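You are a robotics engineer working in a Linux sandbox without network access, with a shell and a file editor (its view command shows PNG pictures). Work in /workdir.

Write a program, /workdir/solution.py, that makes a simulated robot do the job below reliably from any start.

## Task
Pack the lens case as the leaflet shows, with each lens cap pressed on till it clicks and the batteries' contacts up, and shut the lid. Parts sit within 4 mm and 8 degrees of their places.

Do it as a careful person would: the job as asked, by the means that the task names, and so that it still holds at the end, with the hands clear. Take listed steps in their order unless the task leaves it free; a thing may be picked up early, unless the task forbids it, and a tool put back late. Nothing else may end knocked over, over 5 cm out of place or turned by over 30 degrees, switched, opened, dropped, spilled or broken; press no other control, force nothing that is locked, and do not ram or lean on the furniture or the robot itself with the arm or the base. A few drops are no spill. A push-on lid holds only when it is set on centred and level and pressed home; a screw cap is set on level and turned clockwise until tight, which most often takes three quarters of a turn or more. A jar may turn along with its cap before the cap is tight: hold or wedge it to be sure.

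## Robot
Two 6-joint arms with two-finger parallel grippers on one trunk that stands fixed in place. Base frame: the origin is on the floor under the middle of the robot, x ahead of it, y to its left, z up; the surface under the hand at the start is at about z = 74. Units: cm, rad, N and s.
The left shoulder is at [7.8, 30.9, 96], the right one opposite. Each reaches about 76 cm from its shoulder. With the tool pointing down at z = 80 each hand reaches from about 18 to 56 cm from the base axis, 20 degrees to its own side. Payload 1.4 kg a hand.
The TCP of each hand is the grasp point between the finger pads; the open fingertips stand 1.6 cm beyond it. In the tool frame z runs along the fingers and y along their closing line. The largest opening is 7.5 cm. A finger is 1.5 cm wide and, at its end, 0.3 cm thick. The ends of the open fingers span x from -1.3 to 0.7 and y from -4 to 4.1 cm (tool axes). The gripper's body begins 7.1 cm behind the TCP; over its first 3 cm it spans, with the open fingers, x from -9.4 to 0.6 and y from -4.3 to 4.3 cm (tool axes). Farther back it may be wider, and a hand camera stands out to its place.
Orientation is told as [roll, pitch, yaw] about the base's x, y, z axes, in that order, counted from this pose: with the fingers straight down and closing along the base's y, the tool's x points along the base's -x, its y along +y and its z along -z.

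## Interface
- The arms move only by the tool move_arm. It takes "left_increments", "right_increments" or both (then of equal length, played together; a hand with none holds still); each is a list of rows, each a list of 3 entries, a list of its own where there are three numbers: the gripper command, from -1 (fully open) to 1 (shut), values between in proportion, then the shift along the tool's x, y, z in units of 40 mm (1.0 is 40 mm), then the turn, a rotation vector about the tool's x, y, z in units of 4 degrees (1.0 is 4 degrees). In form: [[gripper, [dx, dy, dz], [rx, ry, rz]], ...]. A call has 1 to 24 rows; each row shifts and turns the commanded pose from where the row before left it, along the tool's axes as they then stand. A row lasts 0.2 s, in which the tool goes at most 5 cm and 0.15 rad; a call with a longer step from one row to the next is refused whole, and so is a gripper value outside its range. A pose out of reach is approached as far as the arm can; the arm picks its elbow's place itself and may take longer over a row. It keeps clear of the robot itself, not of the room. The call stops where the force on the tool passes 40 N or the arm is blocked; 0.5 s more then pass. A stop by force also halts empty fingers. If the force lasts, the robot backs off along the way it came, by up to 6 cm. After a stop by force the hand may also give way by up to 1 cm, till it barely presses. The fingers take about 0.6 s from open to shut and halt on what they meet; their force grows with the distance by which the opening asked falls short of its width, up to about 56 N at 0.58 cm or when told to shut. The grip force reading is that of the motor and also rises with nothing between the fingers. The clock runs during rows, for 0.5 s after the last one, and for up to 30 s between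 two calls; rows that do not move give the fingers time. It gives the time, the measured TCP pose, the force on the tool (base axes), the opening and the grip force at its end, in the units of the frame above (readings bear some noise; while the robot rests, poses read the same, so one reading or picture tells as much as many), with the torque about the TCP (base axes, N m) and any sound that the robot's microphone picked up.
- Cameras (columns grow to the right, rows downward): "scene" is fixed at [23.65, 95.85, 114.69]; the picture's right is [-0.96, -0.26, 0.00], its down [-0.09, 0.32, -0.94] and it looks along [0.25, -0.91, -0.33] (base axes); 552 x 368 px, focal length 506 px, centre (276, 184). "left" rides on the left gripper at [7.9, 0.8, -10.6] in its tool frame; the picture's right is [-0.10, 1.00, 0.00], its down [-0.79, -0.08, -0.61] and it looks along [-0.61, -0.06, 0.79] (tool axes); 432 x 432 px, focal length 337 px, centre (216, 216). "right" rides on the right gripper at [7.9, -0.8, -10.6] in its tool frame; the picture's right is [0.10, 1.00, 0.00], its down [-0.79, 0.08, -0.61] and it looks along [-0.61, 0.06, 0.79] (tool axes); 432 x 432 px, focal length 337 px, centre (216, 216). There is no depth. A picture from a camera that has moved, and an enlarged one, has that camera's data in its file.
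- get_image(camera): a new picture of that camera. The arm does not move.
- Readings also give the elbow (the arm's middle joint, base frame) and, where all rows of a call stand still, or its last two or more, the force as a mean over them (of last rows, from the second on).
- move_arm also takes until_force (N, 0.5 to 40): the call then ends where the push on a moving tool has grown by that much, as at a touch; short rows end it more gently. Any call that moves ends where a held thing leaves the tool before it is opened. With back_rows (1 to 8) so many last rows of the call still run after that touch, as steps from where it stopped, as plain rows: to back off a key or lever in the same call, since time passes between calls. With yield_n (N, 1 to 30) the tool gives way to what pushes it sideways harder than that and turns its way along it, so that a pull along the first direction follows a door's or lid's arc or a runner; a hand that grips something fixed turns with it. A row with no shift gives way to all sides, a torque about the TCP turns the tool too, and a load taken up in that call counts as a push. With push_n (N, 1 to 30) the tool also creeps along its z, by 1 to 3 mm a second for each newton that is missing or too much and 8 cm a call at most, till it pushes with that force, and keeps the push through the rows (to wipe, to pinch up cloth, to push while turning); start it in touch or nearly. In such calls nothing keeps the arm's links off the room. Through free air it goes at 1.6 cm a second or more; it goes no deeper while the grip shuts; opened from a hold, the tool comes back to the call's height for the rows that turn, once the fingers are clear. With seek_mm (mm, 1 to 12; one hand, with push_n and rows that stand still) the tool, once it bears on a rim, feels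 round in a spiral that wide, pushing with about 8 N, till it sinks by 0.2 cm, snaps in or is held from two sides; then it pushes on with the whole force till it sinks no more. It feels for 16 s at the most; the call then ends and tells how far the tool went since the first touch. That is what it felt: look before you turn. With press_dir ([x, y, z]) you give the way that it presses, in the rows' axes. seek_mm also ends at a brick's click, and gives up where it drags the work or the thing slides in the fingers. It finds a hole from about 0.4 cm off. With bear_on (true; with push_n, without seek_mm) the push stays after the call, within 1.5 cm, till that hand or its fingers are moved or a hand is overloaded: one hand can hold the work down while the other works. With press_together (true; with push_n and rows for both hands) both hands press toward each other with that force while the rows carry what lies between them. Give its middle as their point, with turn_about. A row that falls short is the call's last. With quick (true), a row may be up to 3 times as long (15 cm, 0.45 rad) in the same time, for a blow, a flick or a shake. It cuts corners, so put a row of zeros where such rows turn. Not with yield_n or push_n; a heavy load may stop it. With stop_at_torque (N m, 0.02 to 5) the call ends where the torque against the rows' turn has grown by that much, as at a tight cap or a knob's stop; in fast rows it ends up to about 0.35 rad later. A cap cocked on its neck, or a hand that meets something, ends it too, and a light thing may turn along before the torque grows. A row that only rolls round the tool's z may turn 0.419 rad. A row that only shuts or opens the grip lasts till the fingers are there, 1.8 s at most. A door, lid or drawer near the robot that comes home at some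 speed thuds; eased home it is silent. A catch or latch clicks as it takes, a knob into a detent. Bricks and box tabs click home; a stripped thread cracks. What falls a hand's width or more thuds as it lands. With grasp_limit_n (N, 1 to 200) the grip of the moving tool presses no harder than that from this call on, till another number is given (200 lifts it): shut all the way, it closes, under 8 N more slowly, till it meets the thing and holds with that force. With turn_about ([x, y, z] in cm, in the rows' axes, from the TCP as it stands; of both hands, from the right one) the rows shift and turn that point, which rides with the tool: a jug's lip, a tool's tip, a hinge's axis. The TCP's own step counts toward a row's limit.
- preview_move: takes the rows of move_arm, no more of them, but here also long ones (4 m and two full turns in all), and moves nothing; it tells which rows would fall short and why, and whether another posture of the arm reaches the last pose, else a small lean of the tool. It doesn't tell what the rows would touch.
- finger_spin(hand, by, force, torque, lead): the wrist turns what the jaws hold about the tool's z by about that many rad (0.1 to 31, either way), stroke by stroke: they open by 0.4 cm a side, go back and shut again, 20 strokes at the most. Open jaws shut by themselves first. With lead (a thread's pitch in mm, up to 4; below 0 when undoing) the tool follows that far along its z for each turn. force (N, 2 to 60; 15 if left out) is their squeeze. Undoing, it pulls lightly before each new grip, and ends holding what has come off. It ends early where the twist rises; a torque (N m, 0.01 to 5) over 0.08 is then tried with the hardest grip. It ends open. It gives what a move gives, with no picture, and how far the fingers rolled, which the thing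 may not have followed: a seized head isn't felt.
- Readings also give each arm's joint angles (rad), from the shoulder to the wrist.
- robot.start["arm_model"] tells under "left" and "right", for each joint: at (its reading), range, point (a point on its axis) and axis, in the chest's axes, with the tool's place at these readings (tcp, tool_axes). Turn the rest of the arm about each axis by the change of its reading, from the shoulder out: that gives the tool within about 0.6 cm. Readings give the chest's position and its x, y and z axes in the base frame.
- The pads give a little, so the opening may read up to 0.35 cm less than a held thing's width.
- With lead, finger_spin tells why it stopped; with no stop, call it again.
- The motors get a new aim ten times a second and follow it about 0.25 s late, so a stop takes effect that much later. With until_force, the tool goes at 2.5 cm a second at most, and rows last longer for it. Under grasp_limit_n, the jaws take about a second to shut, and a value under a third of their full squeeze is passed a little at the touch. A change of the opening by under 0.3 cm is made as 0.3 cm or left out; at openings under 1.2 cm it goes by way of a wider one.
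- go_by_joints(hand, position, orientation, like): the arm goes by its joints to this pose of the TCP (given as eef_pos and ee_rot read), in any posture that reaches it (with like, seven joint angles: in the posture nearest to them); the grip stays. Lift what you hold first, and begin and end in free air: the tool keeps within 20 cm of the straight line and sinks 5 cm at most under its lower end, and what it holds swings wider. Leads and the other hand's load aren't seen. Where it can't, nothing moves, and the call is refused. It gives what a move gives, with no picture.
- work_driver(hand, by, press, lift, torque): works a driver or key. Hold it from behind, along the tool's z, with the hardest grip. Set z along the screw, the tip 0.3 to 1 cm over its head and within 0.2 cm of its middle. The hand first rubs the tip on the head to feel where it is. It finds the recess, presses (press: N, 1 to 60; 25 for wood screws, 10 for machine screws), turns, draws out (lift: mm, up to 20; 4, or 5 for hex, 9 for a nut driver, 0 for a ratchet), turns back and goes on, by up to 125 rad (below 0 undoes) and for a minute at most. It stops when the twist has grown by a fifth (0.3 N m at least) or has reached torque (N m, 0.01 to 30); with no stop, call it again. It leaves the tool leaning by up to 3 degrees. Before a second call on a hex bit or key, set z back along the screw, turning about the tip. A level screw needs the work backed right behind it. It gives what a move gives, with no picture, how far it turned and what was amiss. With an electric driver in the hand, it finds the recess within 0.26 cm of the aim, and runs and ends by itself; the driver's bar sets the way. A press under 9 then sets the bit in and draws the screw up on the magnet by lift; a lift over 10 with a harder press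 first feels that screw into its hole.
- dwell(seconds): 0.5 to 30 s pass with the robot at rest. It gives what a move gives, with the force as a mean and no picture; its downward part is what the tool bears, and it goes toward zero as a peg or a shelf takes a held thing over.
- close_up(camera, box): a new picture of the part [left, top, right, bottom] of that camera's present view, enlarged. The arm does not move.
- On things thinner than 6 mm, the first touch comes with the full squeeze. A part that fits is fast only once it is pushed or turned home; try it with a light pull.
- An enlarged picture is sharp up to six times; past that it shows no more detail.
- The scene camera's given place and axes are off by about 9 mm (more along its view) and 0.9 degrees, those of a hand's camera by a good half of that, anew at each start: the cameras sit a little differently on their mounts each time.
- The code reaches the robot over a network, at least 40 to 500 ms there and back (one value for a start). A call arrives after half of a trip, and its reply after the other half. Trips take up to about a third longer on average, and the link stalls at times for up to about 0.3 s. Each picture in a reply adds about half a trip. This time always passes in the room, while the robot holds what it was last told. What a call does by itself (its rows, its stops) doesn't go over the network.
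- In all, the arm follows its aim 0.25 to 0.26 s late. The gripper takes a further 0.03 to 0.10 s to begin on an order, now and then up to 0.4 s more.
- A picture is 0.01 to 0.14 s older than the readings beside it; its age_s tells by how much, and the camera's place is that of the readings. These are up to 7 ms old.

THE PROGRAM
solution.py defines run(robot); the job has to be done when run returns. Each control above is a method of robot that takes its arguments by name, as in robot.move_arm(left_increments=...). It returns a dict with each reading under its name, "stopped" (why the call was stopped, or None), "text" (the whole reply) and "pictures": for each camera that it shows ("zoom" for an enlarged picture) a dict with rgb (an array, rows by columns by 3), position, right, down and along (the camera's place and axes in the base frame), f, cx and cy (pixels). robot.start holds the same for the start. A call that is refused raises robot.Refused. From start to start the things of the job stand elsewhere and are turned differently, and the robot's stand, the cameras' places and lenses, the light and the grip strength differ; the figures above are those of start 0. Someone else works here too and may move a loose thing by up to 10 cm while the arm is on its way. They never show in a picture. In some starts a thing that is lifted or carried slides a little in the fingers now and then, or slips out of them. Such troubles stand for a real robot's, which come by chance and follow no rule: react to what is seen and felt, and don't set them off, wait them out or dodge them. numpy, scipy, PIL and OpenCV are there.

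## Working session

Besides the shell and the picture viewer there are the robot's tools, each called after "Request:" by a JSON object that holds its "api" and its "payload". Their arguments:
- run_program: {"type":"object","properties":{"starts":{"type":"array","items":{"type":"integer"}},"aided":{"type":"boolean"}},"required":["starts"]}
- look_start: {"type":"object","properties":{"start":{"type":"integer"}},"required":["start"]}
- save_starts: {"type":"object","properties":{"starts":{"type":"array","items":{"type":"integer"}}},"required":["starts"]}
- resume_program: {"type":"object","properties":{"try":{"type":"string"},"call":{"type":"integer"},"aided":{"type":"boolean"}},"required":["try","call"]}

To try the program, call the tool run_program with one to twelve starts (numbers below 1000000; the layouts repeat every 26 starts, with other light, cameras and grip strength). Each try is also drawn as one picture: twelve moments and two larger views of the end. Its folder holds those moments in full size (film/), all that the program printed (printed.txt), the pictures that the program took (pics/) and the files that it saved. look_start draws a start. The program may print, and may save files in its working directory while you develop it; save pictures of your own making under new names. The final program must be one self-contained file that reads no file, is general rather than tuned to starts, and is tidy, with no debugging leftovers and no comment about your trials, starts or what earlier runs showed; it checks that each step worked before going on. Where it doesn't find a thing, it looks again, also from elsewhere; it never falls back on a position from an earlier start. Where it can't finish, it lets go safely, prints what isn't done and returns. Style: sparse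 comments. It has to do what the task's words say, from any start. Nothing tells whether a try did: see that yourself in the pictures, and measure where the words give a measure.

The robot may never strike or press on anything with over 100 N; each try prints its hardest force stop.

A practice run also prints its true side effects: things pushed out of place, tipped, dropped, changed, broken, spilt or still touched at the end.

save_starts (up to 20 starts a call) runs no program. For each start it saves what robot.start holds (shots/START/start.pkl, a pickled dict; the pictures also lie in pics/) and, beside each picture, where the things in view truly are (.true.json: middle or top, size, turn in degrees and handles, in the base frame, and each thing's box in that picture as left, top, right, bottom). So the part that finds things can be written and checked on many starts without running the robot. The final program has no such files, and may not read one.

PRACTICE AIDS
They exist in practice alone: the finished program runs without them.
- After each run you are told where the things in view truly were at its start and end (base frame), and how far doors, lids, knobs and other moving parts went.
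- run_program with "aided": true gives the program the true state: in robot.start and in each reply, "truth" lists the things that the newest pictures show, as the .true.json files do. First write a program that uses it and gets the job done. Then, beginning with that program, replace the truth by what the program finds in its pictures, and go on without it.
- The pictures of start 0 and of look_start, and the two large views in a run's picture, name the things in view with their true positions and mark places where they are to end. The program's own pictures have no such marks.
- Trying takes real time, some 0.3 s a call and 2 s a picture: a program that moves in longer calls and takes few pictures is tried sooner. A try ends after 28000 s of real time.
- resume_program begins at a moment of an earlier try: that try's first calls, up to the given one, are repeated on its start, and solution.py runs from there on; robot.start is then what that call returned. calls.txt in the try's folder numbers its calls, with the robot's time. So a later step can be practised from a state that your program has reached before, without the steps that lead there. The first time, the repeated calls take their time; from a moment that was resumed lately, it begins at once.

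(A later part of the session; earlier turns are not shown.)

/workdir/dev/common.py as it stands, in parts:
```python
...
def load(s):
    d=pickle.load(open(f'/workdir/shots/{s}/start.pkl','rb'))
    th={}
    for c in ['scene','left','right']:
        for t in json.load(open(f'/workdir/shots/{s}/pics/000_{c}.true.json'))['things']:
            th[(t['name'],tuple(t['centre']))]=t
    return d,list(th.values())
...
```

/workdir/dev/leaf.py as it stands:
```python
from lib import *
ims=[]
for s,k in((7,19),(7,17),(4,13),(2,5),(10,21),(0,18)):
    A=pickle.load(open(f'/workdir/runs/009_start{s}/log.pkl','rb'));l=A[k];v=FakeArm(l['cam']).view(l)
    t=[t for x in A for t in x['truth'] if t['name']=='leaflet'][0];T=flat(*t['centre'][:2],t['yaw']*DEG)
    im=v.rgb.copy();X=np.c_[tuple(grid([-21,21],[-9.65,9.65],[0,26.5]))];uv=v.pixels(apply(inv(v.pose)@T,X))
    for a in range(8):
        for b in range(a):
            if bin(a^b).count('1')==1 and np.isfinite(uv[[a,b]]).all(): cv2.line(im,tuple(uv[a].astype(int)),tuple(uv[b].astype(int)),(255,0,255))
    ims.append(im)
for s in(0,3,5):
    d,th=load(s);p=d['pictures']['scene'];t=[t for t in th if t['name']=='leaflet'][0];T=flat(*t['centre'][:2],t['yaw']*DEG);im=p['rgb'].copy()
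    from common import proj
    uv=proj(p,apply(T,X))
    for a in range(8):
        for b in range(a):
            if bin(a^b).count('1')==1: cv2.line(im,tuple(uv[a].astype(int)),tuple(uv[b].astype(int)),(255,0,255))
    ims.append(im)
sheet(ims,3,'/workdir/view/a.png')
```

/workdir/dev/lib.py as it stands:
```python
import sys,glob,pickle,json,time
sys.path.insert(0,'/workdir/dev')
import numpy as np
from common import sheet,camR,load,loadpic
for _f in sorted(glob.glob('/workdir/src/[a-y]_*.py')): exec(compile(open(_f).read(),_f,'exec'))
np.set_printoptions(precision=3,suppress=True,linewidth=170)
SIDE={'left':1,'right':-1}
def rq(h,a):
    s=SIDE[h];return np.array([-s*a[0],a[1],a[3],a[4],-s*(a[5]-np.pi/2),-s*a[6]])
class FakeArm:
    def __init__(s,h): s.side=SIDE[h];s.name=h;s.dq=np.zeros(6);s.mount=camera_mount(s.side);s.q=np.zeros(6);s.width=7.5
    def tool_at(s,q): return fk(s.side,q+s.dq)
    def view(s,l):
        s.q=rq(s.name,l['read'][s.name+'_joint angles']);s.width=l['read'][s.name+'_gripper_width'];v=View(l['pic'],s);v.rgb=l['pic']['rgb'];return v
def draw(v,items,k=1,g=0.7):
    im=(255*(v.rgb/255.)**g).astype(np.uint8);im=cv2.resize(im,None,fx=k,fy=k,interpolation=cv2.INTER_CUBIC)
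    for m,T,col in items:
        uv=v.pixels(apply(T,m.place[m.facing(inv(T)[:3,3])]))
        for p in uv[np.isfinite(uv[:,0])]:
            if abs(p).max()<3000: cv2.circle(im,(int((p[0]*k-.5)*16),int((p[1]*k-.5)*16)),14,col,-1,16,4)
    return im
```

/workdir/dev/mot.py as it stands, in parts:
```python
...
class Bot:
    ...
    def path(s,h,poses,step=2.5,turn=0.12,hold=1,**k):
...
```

Request:
{"api": "run_program", "payload": {"starts": [12,13,14,15,16,17,18,19,20,21,23,24], "aided": true}}

```text
start 12: the program ran to its end; ended at 78 s after 57 calls; force stops 0; side effects: none; picture: runs/011_start12/film.png
truly, at the start (base frame, cm): lens case middle [38.0, -3.2, 75.9], turned -92.0 degrees; red-ringed lens middle [32.3, 21.7, 76.4], turned 69.0 degrees; yellow-ringed lens middle [33.3, 32.2, 76.6], turned -139.0 degrees; white-ringed lens middle [48.5, 32.6, 76.9], turned 165.0 degrees; orange filter middle [49.0, 17.2, 77.1], turned -81.0 degrees; blue filter middle [47.6, 25.4, 77.1], turned -81.0 degrees; grey filter middle [48.3, 21.3, 77.1], turned -81.0 degrees; camera battery middle [28.9, -35.5, 76.6], turned 58.0 degrees; camera battery middle [38.3, -25.5, 76.6], turned 11.0 degrees; yellow lens cap middle [53.7, -23.1, 74.7], turned 16.0 degrees; green lens cap middle [40.4, -39.3, 74.7], turned 121.0 degrees; white lens cap middle [51.8, -40.9, 74.7], turned -28.0 degrees; filter rack middle [48.3, 21.3, 75.0], turned -81.0 degrees
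truly, at the end (base frame, cm): lens case middle [38.0, -3.2, 75.9], turned -92.0 degrees; red-ringed lens middle [32.3, 21.7, 76.4], turned 69.0 degrees; yellow-ringed lens middle [33.3, 32.2, 76.6], turned -139.0 degrees; white-ringed lens middle [48.5, 32.6, 76.9], turned 165.0 degrees; orange filter middle [49.0, 17.2, 77.1], turned -81.0 degrees; blue filter middle [47.6, 25.4, 77.1], turned -81.0 degrees; grey filter middle [48.3, 21.3, 77.1], turned -81.0 degrees; camera battery middle [28.9, -35.5, 76.6], turned 58.0 degrees; camera battery middle [38.3, -25.5, 76.6], turned 11.0 degrees; yellow lens cap middle [53.7, -23.1, 74.7], turned 16.0 degrees; green lens cap middle [40.4, -39.3, 74.7], turned 121.0 degrees; white lens cap middle [51.8, -40.9, 74.7], turned -28.0 degrees; filter rack middle [48.3, 21.3, 75.0], turned -81.0 degrees
truly, parts that move: lens case lid turns from 0 (shut) to 108 (open) degrees: 108 at the start, 108 to 108 on the way, 108 at the end

start 13: the program ran to its end; ended at 83 s after 57 calls; force stops 0; side effects: none; picture: runs/011_start13/film.png
truly, at the start (base frame, cm): lens case middle [37.9, -1.2, 75.9], turned -77.0 degrees; red-ringed lens middle [29.1, 23.8, 76.4], turned -82.0 degrees; yellow-ringed lens middle [48.3, 41.9, 76.6], turned -88.0 degrees; green-ringed lens middle [40.1, 42.2, 76.7], turned 168.0 degrees; white-ringed lens middle [34.1, 33.1, 76.9], turned 91.0 degrees; orange filter middle [42.7, 25.8, 77.1], turned -100.0 degrees; blue filter middle [44.2, 34.1, 77.1], turned -100.0 degrees; grey filter middle [43.4, 29.9, 77.1], turned -100.0 degrees; camera battery middle [42.2, -27.4, 76.6], turned 55.0 degrees; camera battery middle [32.6, -24.4, 76.6], turned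 66.0 degrees; red lens cap middle [56.7, -21.4, 74.7], turned -127.0 degrees; yellow lens cap middle [29.4, -40.4, 74.7], turned 49.0 degrees; green lens cap middle [25.4, -26.0, 74.7], turned 149.0 degrees; white lens cap middle [61.7, -1.8, 74.7], turned 107.0 degrees; filter rack middle [43.4, 29.9, 75.0], turned -100.0 degrees; lens case lid middle [53.4, 2.5, 85.5], turned to 108.0 degrees (shut 0.0, open 108.0)
truly, at the end (base frame, cm): lens case middle [37.9, -1.2, 75.9], turned -77.0 degrees; red-ringed lens middle [29.1, 23.8, 76.4], turned -82.0 degrees; yellow-ringed lens middle [48.3, 41.9, 76.6], turned -88.0 degrees; green-ringed lens middle [40.1, 42.2, 76.7], turned 168.0 degrees; white-ringed lens middle [34.1, 33.1, 76.9], turned 91.0 degrees; orange filter middle [42.7, 25.8, 77.1], turned -100.0 degrees; blue filter middle [44.2, 34.1, 77.1], turned -100.0 degrees; grey filter middle [43.4, 29.9, 77.1], turned -100.0 degrees; camera battery middle [42.2, -27.4, 76.6], turned 55.0 degrees; camera battery middle [32.6, -24.4, 76.6], turned 66.0 degrees; red lens cap middle [56.7, -21.4, 74.7], turned -127.0 degrees; yellow lens cap middle [29.4, -40.4, 74.7], turned 49.0 degrees; green lens cap middle [25.4, -26.0, 74.7], turned 149.0 degrees; white lens cap middle [61.7, -1.8, 74.7], turned 107.0 degrees; filter rack middle [43.4, 29.9, 75.0], turned -100.0 degrees
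truly, parts that move: lens case lid turns from 0 (shut) to 108 (open) degrees: 108 at the start, 108 to 108 on the way, 108 at the end

start 14: the program ran to its end; ended at 91 s after 57 calls; force stops 0; side effects: none; picture: runs/011_start14/film.png
truly, at the start (base frame, cm): lens case middle [33.9, 4.1, 75.9], turned -51.0 degrees; red-ringed lens middle [25.9, 27.8, 76.4], turned -177.0 degrees; yellow-ringed lens middle [32.1, 49.8, 76.6], turned -94.0 degrees; green-ringed lens middle [38.3, 37.0, 76.7], turned 173.0 degrees; white-ringed lens middle [29.0, 42.0, 76.9], turned 99.0 degrees; orange filter middle [48.0, 31.4, 77.1], turned -86.0 degrees; blue filter middle [47.3, 39.7, 77.1], turned -86.0 degrees; grey filter middle [47.6, 35.5, 77.1], turned -86.0 degrees; camera battery middle [30.7, -19.8, 76.6], turned -146.0 degrees; red lens cap middle [46.8, -31.5, 74.7], turned 135.0 degrees; yellow lens cap middle [34.4, -28.8, 74.7], turned -26.0 degrees; green lens cap middle [25.9, -28.9, 74.7], turned -87.0 degrees; white lens cap middle [61.1, -2.6, 74.7], turned 122.0 degrees; lens case lid middle [46.3, 14.1, 85.5], turned to 108.0 degrees (shut 0.0, open 108.0); filter rack middle [47.6, 35.5, 75.0], turned -86.0 degrees
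truly, at the end (base frame, cm): lens case middle [33.9, 4.1, 75.9], turned -51.0 degrees; red-ringed lens middle [25.9, 27.8, 76.4], turned -177.0 degrees; yellow-ringed lens middle [32.1, 49.8, 76.6], turned -94.0 degrees; green-ringed lens middle [38.3, 37.0, 76.7], turned 173.0 degrees; white-ringed lens middle [29.0, 42.0, 76.9], turned 99.0 degrees; orange filter middle [48.0, 31.4, 77.1], turned -86.0 degrees; blue filter middle [47.3, 39.7, 77.1], turned -86.0 degrees; grey filter middle [47.6, 35.5, 77.1], turned -86.0 degrees; camera battery middle [30.7, -19.8, 76.6], turned -146.0 degrees; camera battery middle [54.7, -23.0, 76.6], turned -32.0 degrees; red lens cap middle [46.8, -31.5, 74.7], turned 135.0 degrees; yellow lens cap middle [34.4, -28.8, 74.7], turned -26.0 degrees; green lens cap middle [25.9, -28.9, 74.7], turned -87.0 degrees; white lens cap middle [61.1, -2.6, 74.7], turned 122.0 degrees; filter rack middle [47.6, 35.5, 75.0], turned -86.0 degrees; lens case lid middle [46.3, 14.1, 85.5], turned to 108.0 degrees (shut 0.0, open 108.0)
truly, parts that move: lens case lid turns from 0 (shut) to 108 (open) degrees: 108 at the start, 108 to 108 on the way, 108 at the end

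start 15: the program ran to its end; ended at 75 s after 57 calls; force stops 0; side effects: none; picture: runs/011_start15/film.png
truly, at the start (base frame, cm): lens case middle [45.9, -0.2, 75.9], turned -34.0 degrees; red-ringed lens middle [43.3, 24.3, 76.4], turned -71.0 degrees; yellow-ringed lens middle [32.2, 31.9, 76.6], turned -169.0 degrees; green-ringed lens middle [34.2, 22.9, 76.7], turned 111.0 degrees; white-ringed lens middle [48.7, 42.3, 76.9], turned 171.0 degrees; orange filter middle [53.9, 26.1, 77.1], turned -81.0 degrees; blue filter middle [52.5, 34.4, 77.1], turned -81.0 degrees; grey filter middle [53.2, 30.2, 77.1], turned -81.0 degrees; camera battery middle [42.2, -21.0, 76.6], turned 6.0 degrees; camera battery middle [30.1, -24.2, 76.6], turned 28.0 degrees; red lens cap middle [50.6, -33.8, 74.7], turned 57.0 degrees; yellow lens cap middle [60.6, -28.7, 74.7], turned 50.0 degrees; green lens cap middle [35.7, -33.3, 74.7], turned 114.0 degrees; white lens cap middle [49.5, -25.4, 74.7], turned -72.0 degrees; lens case lid middle [54.7, 12.9, 85.5], turned to 108.0 degrees (shut 0.0, open 108.0); filter rack middle [53.2, 30.2, 75.0], turned -81.0 degrees
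truly, at the end (base frame, cm): lens case middle [45.9, -0.2, 75.9], turned -34.0 degrees; red-ringed lens middle [43.3, 24.3, 76.4], turned -71.0 degrees; yellow-ringed lens middle [32.2, 31.9, 76.6], turned -169.0 degrees; green-ringed lens middle [34.2, 22.9, 76.7], turned 111.0 degrees; white-ringed lens middle [48.7, 42.3, 76.9], turned 171.0 degrees; orange filter middle [53.9, 26.1, 77.1], turned -81.0 degrees; blue filter middle [52.5, 34.4, 77.1], turned -81.0 degrees; grey filter middle [53.2, 30.2, 77.1], turned -81.0 degrees; camera battery middle [42.2, -21.0, 76.6], turned 6.0 degrees; camera battery middle [30.1, -24.2, 76.6], turned 28.0 degrees; red lens cap middle [50.6, -33.8, 74.7], turned 57.0 degrees; yellow lens cap middle [60.6, -28.7, 74.7], turned 50.0 degrees; green lens cap middle [35.7, -33.3, 74.7], turned 114.0 degrees; white lens cap middle [49.5, -25.4, 74.7], turned -72.0 degrees; filter rack middle [53.2, 30.2, 75.0], turned -81.0 degrees; lens case lid middle [54.7, 12.9, 85.5], turned to 108.0 degrees (shut 0.0, open 108.0)
truly, parts that move: lens case lid turns from 0 (shut) to 108 (open) degrees: 108 at the start, 108 to 108 on the way, 108 at the end

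start 16: the program ran to its end; ended at 78 s after 57 calls; force stops 0; side effects: none; picture: runs/011_start16/film.png
truly, at the start (base frame, cm): lens case middle [38.8, -2.3, 75.9], turned -104.0 degrees; red-ringed lens middle [27.8, 24.4, 76.4], turned 178.0 degrees; yellow-ringed lens middle [35.0, 34.2, 76.6], turned -160.0 degrees; green-ringed lens middle [25.9, 35.7, 76.7], turned 19.0 degrees; white-ringed lens middle [39.0, 20.0, 76.9], turned 9.0 degrees; orange filter middle [43.6, 27.4, 77.1], turned -92.0 degrees; blue filter middle [43.9, 35.8, 77.1], turned -92.0 degrees; grey filter middle [43.8, 31.6, 77.1], turned -92.0 degrees; camera battery middle [35.6, -24.8, 76.6], turned -180.0 degrees; camera battery middle [61.6, -28.3, 76.6], turned 155.0 degrees; red lens cap middle [68.6, -30.8, 74.7], turned -11.0 degrees; yellow lens cap middle [54.6, -30.7, 74.7], turned 176.0 degrees; green lens cap middle [29.3, -41.4, 74.7], turned -11.0 degrees; white lens cap middle [26.0, -28.7, 74.7], turned -28.0 degrees; lens case lid middle [54.2, -6.2, 85.5], turned to 108.0 degrees (shut 0.0, open 108.0); filter rack middle [43.8, 31.6, 75.0], turned -92.0 degrees
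truly, at the end (base frame, cm): lens case middle [38.8, -2.3, 75.9], turned -104.0 degrees; red-ringed lens middle [27.8, 24.4, 76.4], turned 178.0 degrees; yellow-ringed lens middle [35.0, 34.2, 76.6], turned -160.0 degrees; green-ringed lens middle [25.9, 35.7, 76.7], turned 19.0 degrees; white-ringed lens middle [39.0, 20.0, 76.9], turned 9.0 degrees; orange filter middle [43.6, 27.4, 77.1], turned -92.0 degrees; blue filter middle [43.9, 35.8, 77.1], turned -92.0 degrees; grey filter middle [43.8, 31.6, 77.1], turned -92.0 degrees; camera battery middle [35.6, -24.8, 76.6], turned -180.0 degrees; camera battery middle [61.6, -28.3, 76.6], turned 155.0 degrees; red lens cap middle [68.6, -30.8, 74.7], turned -11.0 degrees; yellow lens cap middle [54.6, -30.7, 74.7], turned 176.0 degrees; green lens cap middle [29.3, -41.4, 74.7], turned -11.0 degrees; white lens cap middle [26.0, -28.7, 74.7], turned -28.0 degrees; filter rack middle [43.8, 31.6, 75.0], turned -92.0 degrees
truly, parts that move: lens case lid turns from 0 (shut) to 108 (open) degrees: 108 at the start, 108 to 108 on the way, 108 at the end

start 17: the program ran to its end; ended at 74 s after 57 calls; force stops 0; side effects: none; picture: runs/011_start17/film.png
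truly, at the start (base frame, cm): lens case middle [47.9, 6.6, 75.9], turned 13.0 degrees; red-ringed lens middle [52.5, 51.3, 76.4], turned 87.0 degrees; yellow-ringed lens middle [32.0, 38.6, 76.6], turned 73.0 degrees; green-ringed lens middle [42.3, 24.0, 76.7], turned -1.0 degrees; white-ringed lens middle [48.6, 41.7, 76.9], turned 18.0 degrees; orange filter middle [58.6, 30.0, 77.1], turned -81.0 degrees; blue filter middle [57.3, 38.3, 77.1], turned -81.0 degrees; grey filter middle [58.0, 34.1, 77.1], turned -81.0 degrees; camera battery middle [55.3, -16.4, 76.6], turned -127.0 degrees; camera battery middle [48.9, -13.0, 76.6], turned -147.0 degrees; red lens cap middle [56.0, -27.4, 74.7], turned -2.0 degrees; yellow lens cap middle [39.9, -13.6, 74.7], turned -59.0 degrees; green lens cap middle [45.4, -26.4, 74.7], turned -27.0 degrees; white lens cap middle [33.5, -23.3, 74.7], turned -110.0 degrees; lens case lid middle [44.4, 22.1, 85.5], turned to 108.0 degrees (shut 0.0, open 108.0); filter rack middle [58.0, 34.1, 75.0], turned -81.0 degrees
truly, at the end (base frame, cm): lens case middle [47.9, 6.6, 75.9], turned 13.0 degrees; red-ringed lens middle [52.5, 51.3, 76.4], turned 87.0 degrees; green-ringed lens middle [42.3, 24.0, 76.7], turned -1.0 degrees; white-ringed lens middle [48.6, 41.7, 76.9], turned 18.0 degrees; orange filter middle [58.6, 30.0, 77.1], turned -81.0 degrees; blue filter middle [57.3, 38.3, 77.1], turned -81.0 degrees; grey filter middle [58.0, 34.1, 77.1], turned -81.0 degrees; camera battery middle [55.3, -16.4, 76.6], turned -127.0 degrees; camera battery middle [48.9, -13.0, 76.6], turned -147.0 degrees; red lens cap middle [56.0, -27.4, 74.7], turned -2.0 degrees; yellow lens cap middle [39.9, -13.6, 74.7], turned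 -59.0 degrees; green lens cap middle [45.4, -26.4, 74.7], turned -27.0 degrees; white lens cap middle [33.5, -23.3, 74.7], turned -110.0 degrees; lens case lid middle [44.4, 22.1, 85.5], turned to 108.0 degrees (shut 0.0, open 108.0)
truly, parts that move: lens case lid turns from 0 (shut) to 108 (open) degrees: 108 at the start, 108 to 108 on the way, 108 at the end

start 18: the program ran to its end; ended at 77 s after 57 calls; force stops 0; side effects: none; picture: runs/011_start18/film.png
truly, at the start (base frame, cm): lens case middle [44.7, -8.2, 75.9], turned 180.0 degrees; red-ringed lens middle [38.6, 24.4, 76.4], turned -122.0 degrees; yellow-ringed lens middle [41.8, 13.1, 76.6], turned -30.0 degrees; green-ringed lens middle [67.9, -0.6, 76.7], turned 40.0 degrees; white-ringed lens middle [53.8, 29.4, 76.9], turned -4.0 degrees; orange filter middle [55.7, 14.3, 77.1], turned -86.0 degrees; blue filter middle [55.1, 22.7, 77.1], turned -86.0 degrees; grey filter middle [55.4, 18.5, 77.1], turned -86.0 degrees; camera battery middle [29.0, -25.8, 76.6], turned -120.0 degrees; red lens cap middle [32.3, -37.6, 74.7], turned 64.0 degrees; yellow lens cap middle [65.9, -48.7, 74.7], turned 176.0 degrees; green lens cap middle [48.2, -40.2, 74.7], turned -167.0 degrees; white lens cap middle [64.5, -33.2, 74.7], turned -80.0 degrees; lens case lid middle [44.7, -24.0, 85.5], turned to 108.0 degrees (shut 0.0, open 108.0); filter rack middle [55.4, 18.5, 75.0], turned -86.0 degrees
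truly, at the end (base frame, cm): lens case middle [44.7, -8.2, 75.9], turned 180.0 degrees; red-ringed lens middle [38.6, 24.4, 76.4], turned -122.0 degrees; yellow-ringed lens middle [41.8, 13.1, 76.6], turned -30.0 degrees; green-ringed lens middle [67.9, -0.6, 76.7], turned 40.0 degrees; white-ringed lens middle [53.8, 29.4, 76.9], turned -4.0 degrees; orange filter middle [55.7, 14.3, 77.1], turned -86.0 degrees; blue filter middle [55.1, 22.7, 77.1], turned -86.0 degrees; grey filter middle [55.4, 18.5, 77.1], turned -86.0 degrees; camera battery middle [29.0, -25.8, 76.6], turned -120.0 degrees; camera battery middle [55.7, -26.8, 76.6], turned -121.0 degrees; red lens cap middle [32.3, -37.6, 74.7], turned 64.0 degrees; yellow lens cap middle [65.9, -48.7, 74.7], turned 176.0 degrees; green lens cap middle [48.2, -40.2, 74.7], turned -167.0 degrees; white lens cap middle [64.5, -33.2, 74.7], turned -80.0 degrees; lens case lid middle [44.7, -24.0, 85.5], turned to 108.0 degrees (shut 0.0, open 108.0)
truly, parts that move: lens case lid turns from 0 (shut) to 108 (open) degrees: 108 at the start, 108 to 108 on the way, 108 at the end

start 19: the program ran to its end; ended at 56 s after 56 calls; force stops 0; side effects: none; picture: runs/011_start19/film.png
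truly, at the start (base frame, cm): lens case middle [39.1, -1.7, 75.9], turned -96.0 degrees; red-ringed lens middle [40.5, 24.0, 76.4], turned -159.0 degrees; yellow-ringed lens middle [32.1, 24.3, 76.6], turned 109.0 degrees; green-ringed lens middle [48.8, 27.5, 76.7], turned -178.0 degrees; white-ringed lens middle [58.4, 38.4, 76.9], turned -144.0 degrees; orange filter middle [57.6, 21.8, 77.1], turned -97.0 degrees; blue filter middle [58.6, 30.1, 77.1], turned -97.0 degrees; grey filter middle [58.1, 26.0, 77.1], turned -97.0 degrees; camera battery middle [36.0, -22.4, 76.6], turned 58.0 degrees; camera battery middle [38.8, -31.6, 76.6], turned -41.0 degrees; red lens cap middle [67.1, -20.6, 74.7], turned -122.0 degrees; yellow lens cap middle [50.7, -27.0, 74.7], turned 14.0 degrees; green lens cap middle [36.2, -38.8, 74.7], turned -105.0 degrees; lens case lid middle [54.9, -3.5, 85.5], turned to 108.0 degrees (shut 0.0, open 108.0); filter rack middle [58.1, 26.0, 75.0], turned -97.0 degrees
truly, at the end (base frame, cm): lens case middle [39.1, -1.7, 75.9], turned -96.0 degrees; red-ringed lens middle [40.5, 24.0, 76.4], turned -159.0 degrees; yellow-ringed lens middle [32.1, 24.3, 76.6], turned 109.0 degrees; green-ringed lens middle [48.8, 27.5, 76.7], turned -178.0 degrees; white-ringed lens middle [58.4, 38.4, 76.9], turned -144.0 degrees; orange filter middle [57.6, 21.8, 77.1], turned -97.0 degrees; blue filter middle [58.6, 30.1, 77.1], turned -97.0 degrees; grey filter middle [58.1, 26.0, 77.1], turned -97.0 degrees; camera battery middle [36.0, -22.4, 76.6], turned 58.0 degrees; camera battery middle [38.8, -31.6, 76.6], turned -41.0 degrees; yellow lens cap middle [50.7, -27.0, 74.7], turned 14.0 degrees; green lens cap middle [36.2, -38.8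, 74.7], turned -105.0 degrees; lens case lid middle [54.9, -3.5, 85.5], turned to 108.0 degrees (shut 0.0, open 108.0); filter rack middle [58.1, 26.0, 75.0], turned -97.0 degrees
truly, parts that move: lens case lid turns from 0 (shut) to 108 (open) degrees: 108 at the start, 108 to 108 on the way, 108 at the end

start 20: the program ran to its end; ended at 82 s after 57 calls; force stops 0; side effects: none; picture: runs/011_start20/film.png
truly, at the start (base frame, cm): lens case middle [58.8, -6.1, 75.9], turned -17.0 degrees; red-ringed lens middle [42.6, 21.3, 76.4], turned 71.0 degrees; yellow-ringed lens middle [57.5, 42.1, 76.6], turned 55.0 degrees; green-ringed lens middle [35.4, 29.7, 76.7], turned 165.0 degrees; white-ringed lens middle [36.6, 40.4, 76.9], turned -1.0 degrees; orange filter middle [55.6, 21.0, 77.1], turned -93.0 degrees; blue filter middle [56.1, 29.4, 77.1], turned -93.0 degrees; grey filter middle [55.9, 25.2, 77.1], turned -93.0 degrees; camera battery middle [55.6, -30.9, 76.6], turned 13.0 degrees; camera battery middle [37.3, -21.1, 76.6], turned 116.0 degrees; red lens cap middle [37.4, -28.8, 74.7], turned 12.0 degrees; yellow lens cap middle [60.4, -37.9, 74.7], turned 96.0 degrees; green lens cap middle [44.9, -37.9, 74.7], turned 117.0 degrees; white lens cap middle [45.9, -28.1, 74.7], turned 36.0 degrees; filter rack middle [55.9, 25.2, 75.0], turned -93.0 degrees
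truly, at the end (base frame, cm): lens case middle [58.8, -6.1, 75.9], turned -17.0 degrees; red-ringed lens middle [42.6, 21.3, 76.4], turned 71.0 degrees; yellow-ringed lens middle [57.5, 42.1, 76.6], turned 55.0 degrees; green-ringed lens middle [35.4, 29.7, 76.7], turned 165.0 degrees; white-ringed lens middle [36.6, 40.4, 76.9], turned -1.0 degrees; orange filter middle [55.6, 21.0, 77.1], turned -93.0 degrees; blue filter middle [56.1, 29.4, 77.1], turned -93.0 degrees; grey filter middle [55.9, 25.2, 77.1], turned -93.0 degrees; camera battery middle [55.6, -30.9, 76.6], turned 13.0 degrees; camera battery middle [37.3, -21.1, 76.6], turned 116.0 degrees; red lens cap middle [37.4, -28.8, 74.7], turned 12.0 degrees; yellow lens cap middle [60.4, -37.9, 74.7], turned 96.0 degrees; green lens cap middle [44.9, -37.9, 74.7], turned 117.0 degrees; white lens cap middle [45.9, -28.1, 74.7], turned 36.0 degrees
truly, parts that move: lens case lid turns from 0 (shut) to 108 (open) degrees: 108 at the start, 108 to 108 on the way, 108 at the end

start 21: the program ran to its end; ended at 97 s after 57 calls; force stops 0; side effects: none; picture: runs/011_start21/film.png
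truly, at the start (base frame, cm): lens case middle [46.0, 0.4, 75.9], turned -77.0 degrees; red-ringed lens middle [39.7, 25.0, 76.4], turned -169.0 degrees; yellow-ringed lens middle [27.2, 15.2, 76.6], turned 140.0 degrees; green-ringed lens middle [48.1, 32.1, 76.7], turned -166.0 degrees; white-ringed lens middle [32.0, 29.1, 76.9], turned -151.0 degrees; orange filter middle [57.4, 28.3, 77.1], turned -92.0 degrees; blue filter middle [57.7, 36.7, 77.1], turned -92.0 degrees; grey filter middle [57.6, 32.5, 77.1], turned -92.0 degrees; camera battery middle [32.4, -26.6, 76.6], turned 109.0 degrees; camera battery middle [30.9, -34.9, 76.6], turned 39.0 degrees; red lens cap middle [47.7, -29.3, 74.7], turned -60.0 degrees; yellow lens cap middle [56.7, -35.7, 74.7], turned -118.0 degrees; green lens cap middle [39.0, -26.5, 74.7], turned 36.0 degrees; lens case lid middle [61.5, 3.9, 85.5], turned to 108.0 degrees (shut 0.0, open 108.0); filter rack middle [57.6, 32.5, 75.0], turned -92.0 degrees
truly, at the end (base frame, cm): lens case middle [46.0, 0.4, 75.9], turned -77.0 degrees; red-ringed lens middle [39.7, 25.0, 76.4], turned -169.0 degrees; yellow-ringed lens middle [27.2, 15.2, 76.6], turned 140.0 degrees; green-ringed lens middle [48.1, 32.1, 76.7], turned -166.0 degrees; white-ringed lens middle [32.0, 29.1, 76.9], turned -151.0 degrees; orange filter middle [57.4, 28.3, 77.1], turned -92.0 degrees; blue filter middle [57.7, 36.7, 77.1], turned -92.0 degrees; grey filter middle [57.6, 32.5, 77.1], turned -92.0 degrees; camera battery middle [32.4, -26.6, 76.6], turned 109.0 degrees; camera battery middle [30.9, -34.9, 76.6], turned 39.0 degrees; red lens cap middle [47.7, -29.3, 74.7], turned -60.0 degrees; yellow lens cap middle [56.7, -35.7, 74.7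], turned -118.0 degrees; green lens cap middle [39.0, -26.5, 74.7], turned 36.0 degrees
truly, parts that move: lens case lid turns from 0 (shut) to 108 (open) degrees: 108 at the start, 108 to 108 on the way, 108 at the end

start 23: the program ran to its end; ended at 80 s after 57 calls; force stops 0; side effects: none; picture: runs/011_start23/film.png
truly, at the start (base frame, cm): lens case middle [65.5, 4.4, 75.9], turned 82.0 degrees; red-ringed lens middle [31.4, 30.2, 76.4], turned 152.0 degrees; yellow-ringed lens middle [46.1, 46.0, 76.6], turned -173.0 degrees; green-ringed lens middle [42.8, 23.1, 76.7], turned 34.0 degrees; white-ringed lens middle [26.7, 19.3, 76.9], turned 121.0 degrees; orange filter middle [52.2, 27.2, 77.1], turned -118.0 degrees; blue filter middle [56.1, 34.6, 77.1], turned -118.0 degrees; grey filter middle [54.2, 30.9, 77.1], turned -118.0 degrees; camera battery middle [42.8, -26.8, 76.6], turned -68.0 degrees; camera battery middle [63.1, -17.9, 76.6], turned 79.0 degrees; yellow lens cap middle [44.7, 6.9, 74.7], turned 88.0 degrees; green lens cap middle [36.4, -16.7, 74.7], turned 141.0 degrees; white lens cap middle [52.6, -21.1, 74.7], turned 60.0 degrees; lens case lid middle [49.7, 6.5, 85.5], turned to 108.0 degrees (shut 0.0, open 108.0); filter rack middle [54.2, 30.9, 75.0], turned -118.0 degrees
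truly, at the end (base frame, cm): lens case middle [65.5, 4.4, 75.9], turned 82.0 degrees; red-ringed lens middle [31.4, 30.2, 76.4], turned 152.0 degrees; yellow-ringed lens middle [46.1, 46.0, 76.6], turned -173.0 degrees; green-ringed lens middle [42.8, 23.1, 76.7], turned 34.0 degrees; white-ringed lens middle [26.7, 19.3, 76.9], turned 121.0 degrees; orange filter middle [52.2, 27.2, 77.1], turned -118.0 degrees; blue filter middle [56.1, 34.6, 77.1], turned -118.0 degrees; grey filter middle [54.2, 30.9, 77.1], turned -118.0 degrees; camera battery middle [42.8, -26.8, 76.6], turned -68.0 degrees; camera battery middle [63.1, -17.9, 76.6], turned 79.0 degrees; yellow lens cap middle [44.7, 6.9, 74.7], turned 88.0 degrees; green lens cap middle [36.4, -16.7, 74.7], turned 141.0 degrees; white lens cap middle [52.6, -21.1, 74.7], turned 60.0 degrees; filter rack middle [54.2, 30.9, 75.0], turned -118.0 degrees
truly, parts that move: lens case lid turns from 0 (shut) to 108 (open) degrees: 108 at the start, 108 to 108 on the way, 108 at the end

start 24: the program ran to its end; ended at 74 s after 57 calls; force stops 0; side effects: none; picture: runs/011_start24/film.png
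truly, at the start (base frame, cm): lens case middle [35.9, -2.4, 75.9], turned -84.0 degrees; red-ringed lens middle [34.4, 40.3, 76.4], turned -127.0 degrees; yellow-ringed lens middle [29.7, 32.0, 76.6], turned 171.0 degrees; green-ringed lens middle [44.1, 46.6, 76.7], turned 139.0 degrees; orange filter middle [50.5, 21.1, 77.1], turned -69.0 degrees; blue filter middle [47.5, 28.9, 77.1], turned -69.0 degrees; grey filter middle [49.0, 25.0, 77.1], turned -69.0 degrees; camera battery middle [45.7, -33.9, 76.6], turned 131.0 degrees; camera battery middle [39.7, -26.7, 76.6], turned -119.0 degrees; yellow lens cap middle [64.6, 7.1, 74.7], turned -84.0 degrees; green lens cap middle [36.4, -46.0, 74.7], turned -163.0 degrees; white lens cap middle [32.1, -38.4, 74.7], turned 38.0 degrees; lens case lid middle [51.7, -0.8, 85.5], turned to 108.0 degrees (shut 0.0, open 108.0); filter rack middle [49.0, 25.0, 75.0], turned -69.0 degrees
truly, at the end (base frame, cm): lens case middle [35.9, -2.4, 75.9], turned -84.0 degrees; red-ringed lens middle [34.4, 40.3, 76.4], turned -127.0 degrees; yellow-ringed lens middle [29.7, 32.0, 76.6], turned 171.0 degrees; green-ringed lens middle [44.1, 46.6, 76.7], turned 139.0 degrees; orange filter middle [50.5, 21.1, 77.1], turned -69.0 degrees; blue filter middle [47.5, 28.9, 77.1], turned -69.0 degrees; grey filter middle [49.0, 25.0, 77.1], turned -69.0 degrees; camera battery middle [45.7, -33.9, 76.6], turned 131.0 degrees; camera battery middle [39.7, -26.7, 76.6], turned -119.0 degrees; yellow lens cap middle [64.6, 7.1, 74.7], turned -84.0 degrees; green lens cap middle [36.4, -46.0, 74.7], turned -163.0 degrees; white lens cap middle [32.1, -38.4, 74.7], turned 38.0 degrees; filter rack middle [49.0, 25.0, 75.0],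 turned -69.0 degrees
truly, parts that move: lens case lid turns from 0 (shut) to 108 (open) degrees: 108 at the start, 108 to 108 on the way, 108 at the end
```

```bash
cd /workdir; cat >> dev/lib.py <<'E'
def survey_log(s):
    f=glob.glob(f'/workdir/runs/009_start{s}/log.pkl')+glob.glob(f'/workdir/runs/011_start{s}/log.pkl')
    return pickle.load(open(f[0],'rb')) if f else None
def truth_db():
    import os
    if os.path.exists('/workdir/dev/truth.json'): return {int(k):v for k,v in json.load(open('/workdir/dev/truth.json')).items()}
    D={}
    for s in range(26):
        th={}
        for t in load(s)[1]+[t for l in survey_log(s) or [] for t in l['truth']]: th[(t['name'],round(t['centre'][0]),round(t['centre'][1]))]=t
        D[s]=list(th.values())
    json.dump(D,open('/workdir/dev/truth.json','w'));return D
E
python - <<'E'
import sys; sys.path.insert(0,'/workdir/dev')
from lib import *
D=truth_db()
need=[f'{c}-ringed lens' for c in LENSES]+[f'{c} lens cap' for c in LENSES]+['camera battery','filter rack','leaflet']
for s,th in D.items():
    n=[t['name'] for t in th]
    print(s,[x for x in need if n.count(x)!=(2 if 'batt' in x else 1)],[(t['centre'][:2],t['yaw']) for t in th if t['name']=='leaflet'])
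E
sed -i "s/t=\[t for x in A for t in x\['truth'\] if t\['name'\]=='leaflet'\]\[0\]/t=[t for t in truth_db()[s] if t['name']=='leaflet'][0]/; s/for s in(0,3,5):/for s in(0,3,21):/; s/t=\[t for t in th if/t=[t for t in truth_db()[s] if/" dev/leaf.py; python dev/leaf.py
```

```text
0 [] [([75.0, 33.9], -84.0)]
1 [] [([73.7, 35.1], -96.0)]
2 ['leaflet'] []
3 [] [([79.7, 29.1], -74.0)]
4 [] [([75.6, 30.4], -82.0)]
5 [] [([69.7, 16.3], -110.0)]
6 [] [([80.8, 39.2], -92.0)]
7 [] [([74.3, 18.6], -100.0)]
8 [] [([75.4, 42.4], -92.0)]
9 ['leaflet'] []
10 [] [([83.4, 36.9], -82.0)]
11 [] [([71.5, 47.4], -98.0)]
12 [] [([68.5, 21.0], -96.0)]
13 [] [([73.7, 31.2], -102.0)]
14 [] [([67.8, 40.8], -102.0)]
15 [] [([80.9, 35.4], -92.0)]
16 [] [([73.3, 33.4], -76.0)]
17 ['leaflet'] []
18 [] [([72.6, 29.7], -92.0)]
19 ['leaflet'] []
20 [] [([82.3, 38.5], -97.0)]
21 [] [([76.8, 31.0], -93.0)]
22 ['white lens cap', 'leaflet'] []
23 [] [([79.6, 45.4], -93.0)]
24 [] [([73.9, 39.9], -80.0)]
25 ['leaflet'] []Traceback (most recent call last):
  File "/workdir/dev/leaf.py", line 5, in <module>
    t=[t for t in truth_db()[s] if t['name']=='leaflet'][0];T=flat(*t['centre'][:2],t['yaw']*DEG)
      ~~~~~~~~~~~~~~~~~~~~~~~~~~~~~~~~~~~~~~~~~~~~~~~~~~^^^
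IndexError: list index out of range
```

```bash
cd /workdir; sed -i "s/(2,5),/(18,17),/" dev/leaf.py; python dev/leaf.py
```

```text
Traceback (most recent call last):
  File "/workdir/dev/leaf.py", line 4, in <module>
    A=pickle.load(open(f'/workdir/runs/009_start{s}/log.pkl','rb'));l=A[k];v=FakeArm(l['cam']).view(l)
                  ~~~~^^^^^^^^^^^^^^^^^^^^^^^^^^^^^^^^^^^^^^^^^^^^
FileNotFoundError: [Errno 2] No such file or directory: '/workdir/runs/009_start18/log.pkl'
```

View /workdir/view/a.png

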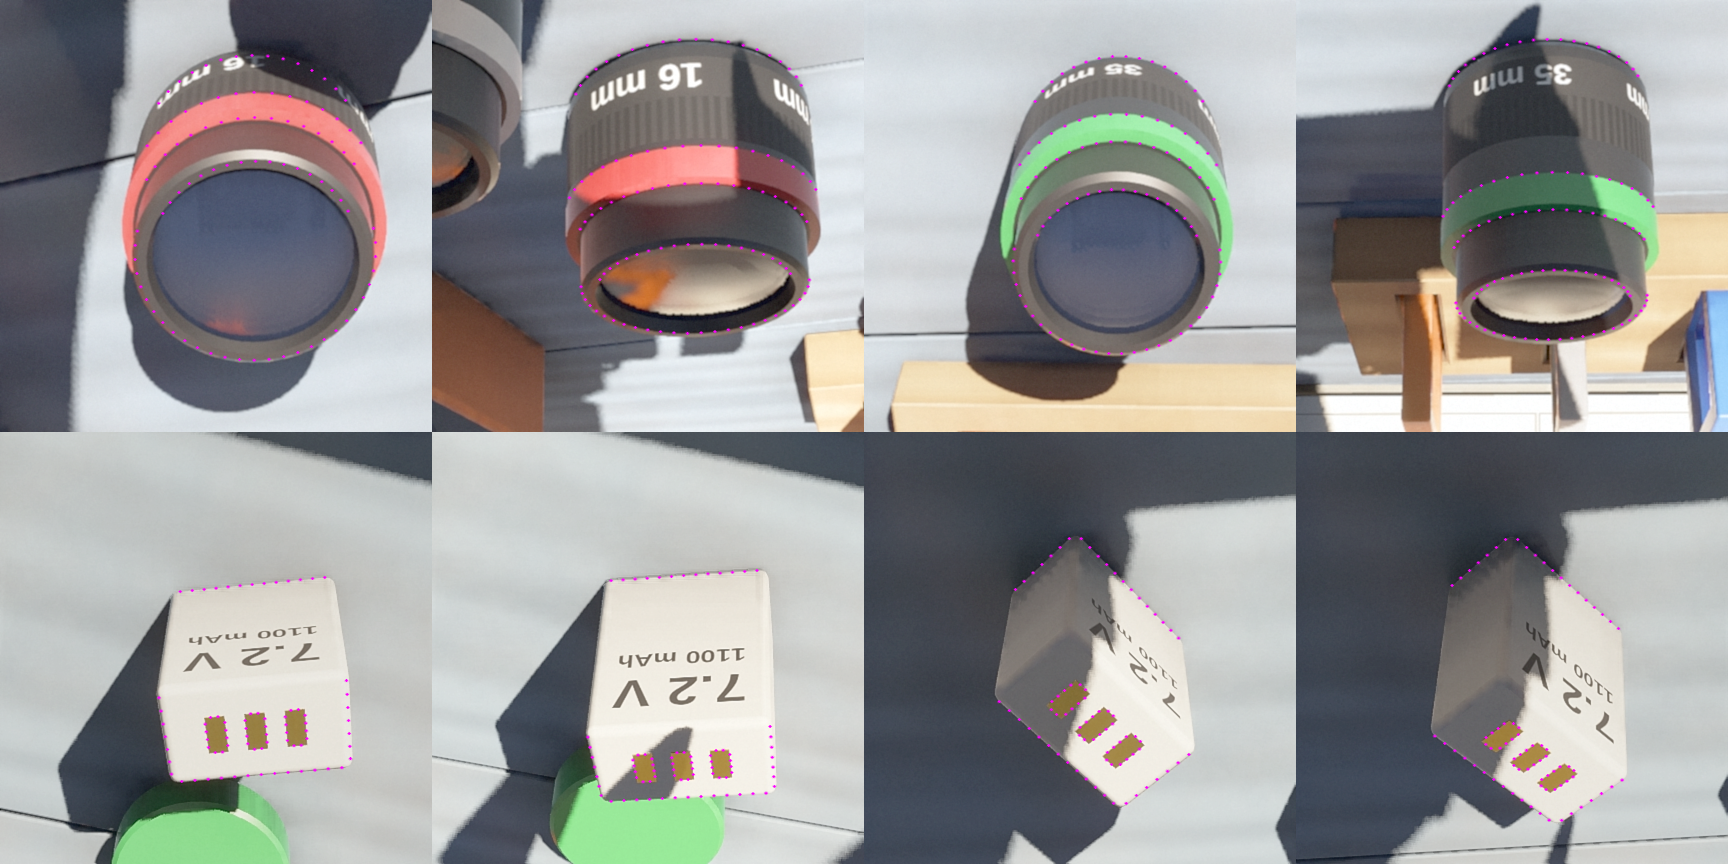

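```bash
cd /workdir; sed -i "s#A=pickle.load(open(f'/workdir/runs/009_start{s}/log.pkl','rb'))#A=survey_log(s)#" dev/leaf.py; python dev/leaf.py && echo ok
```

```text
ok
```

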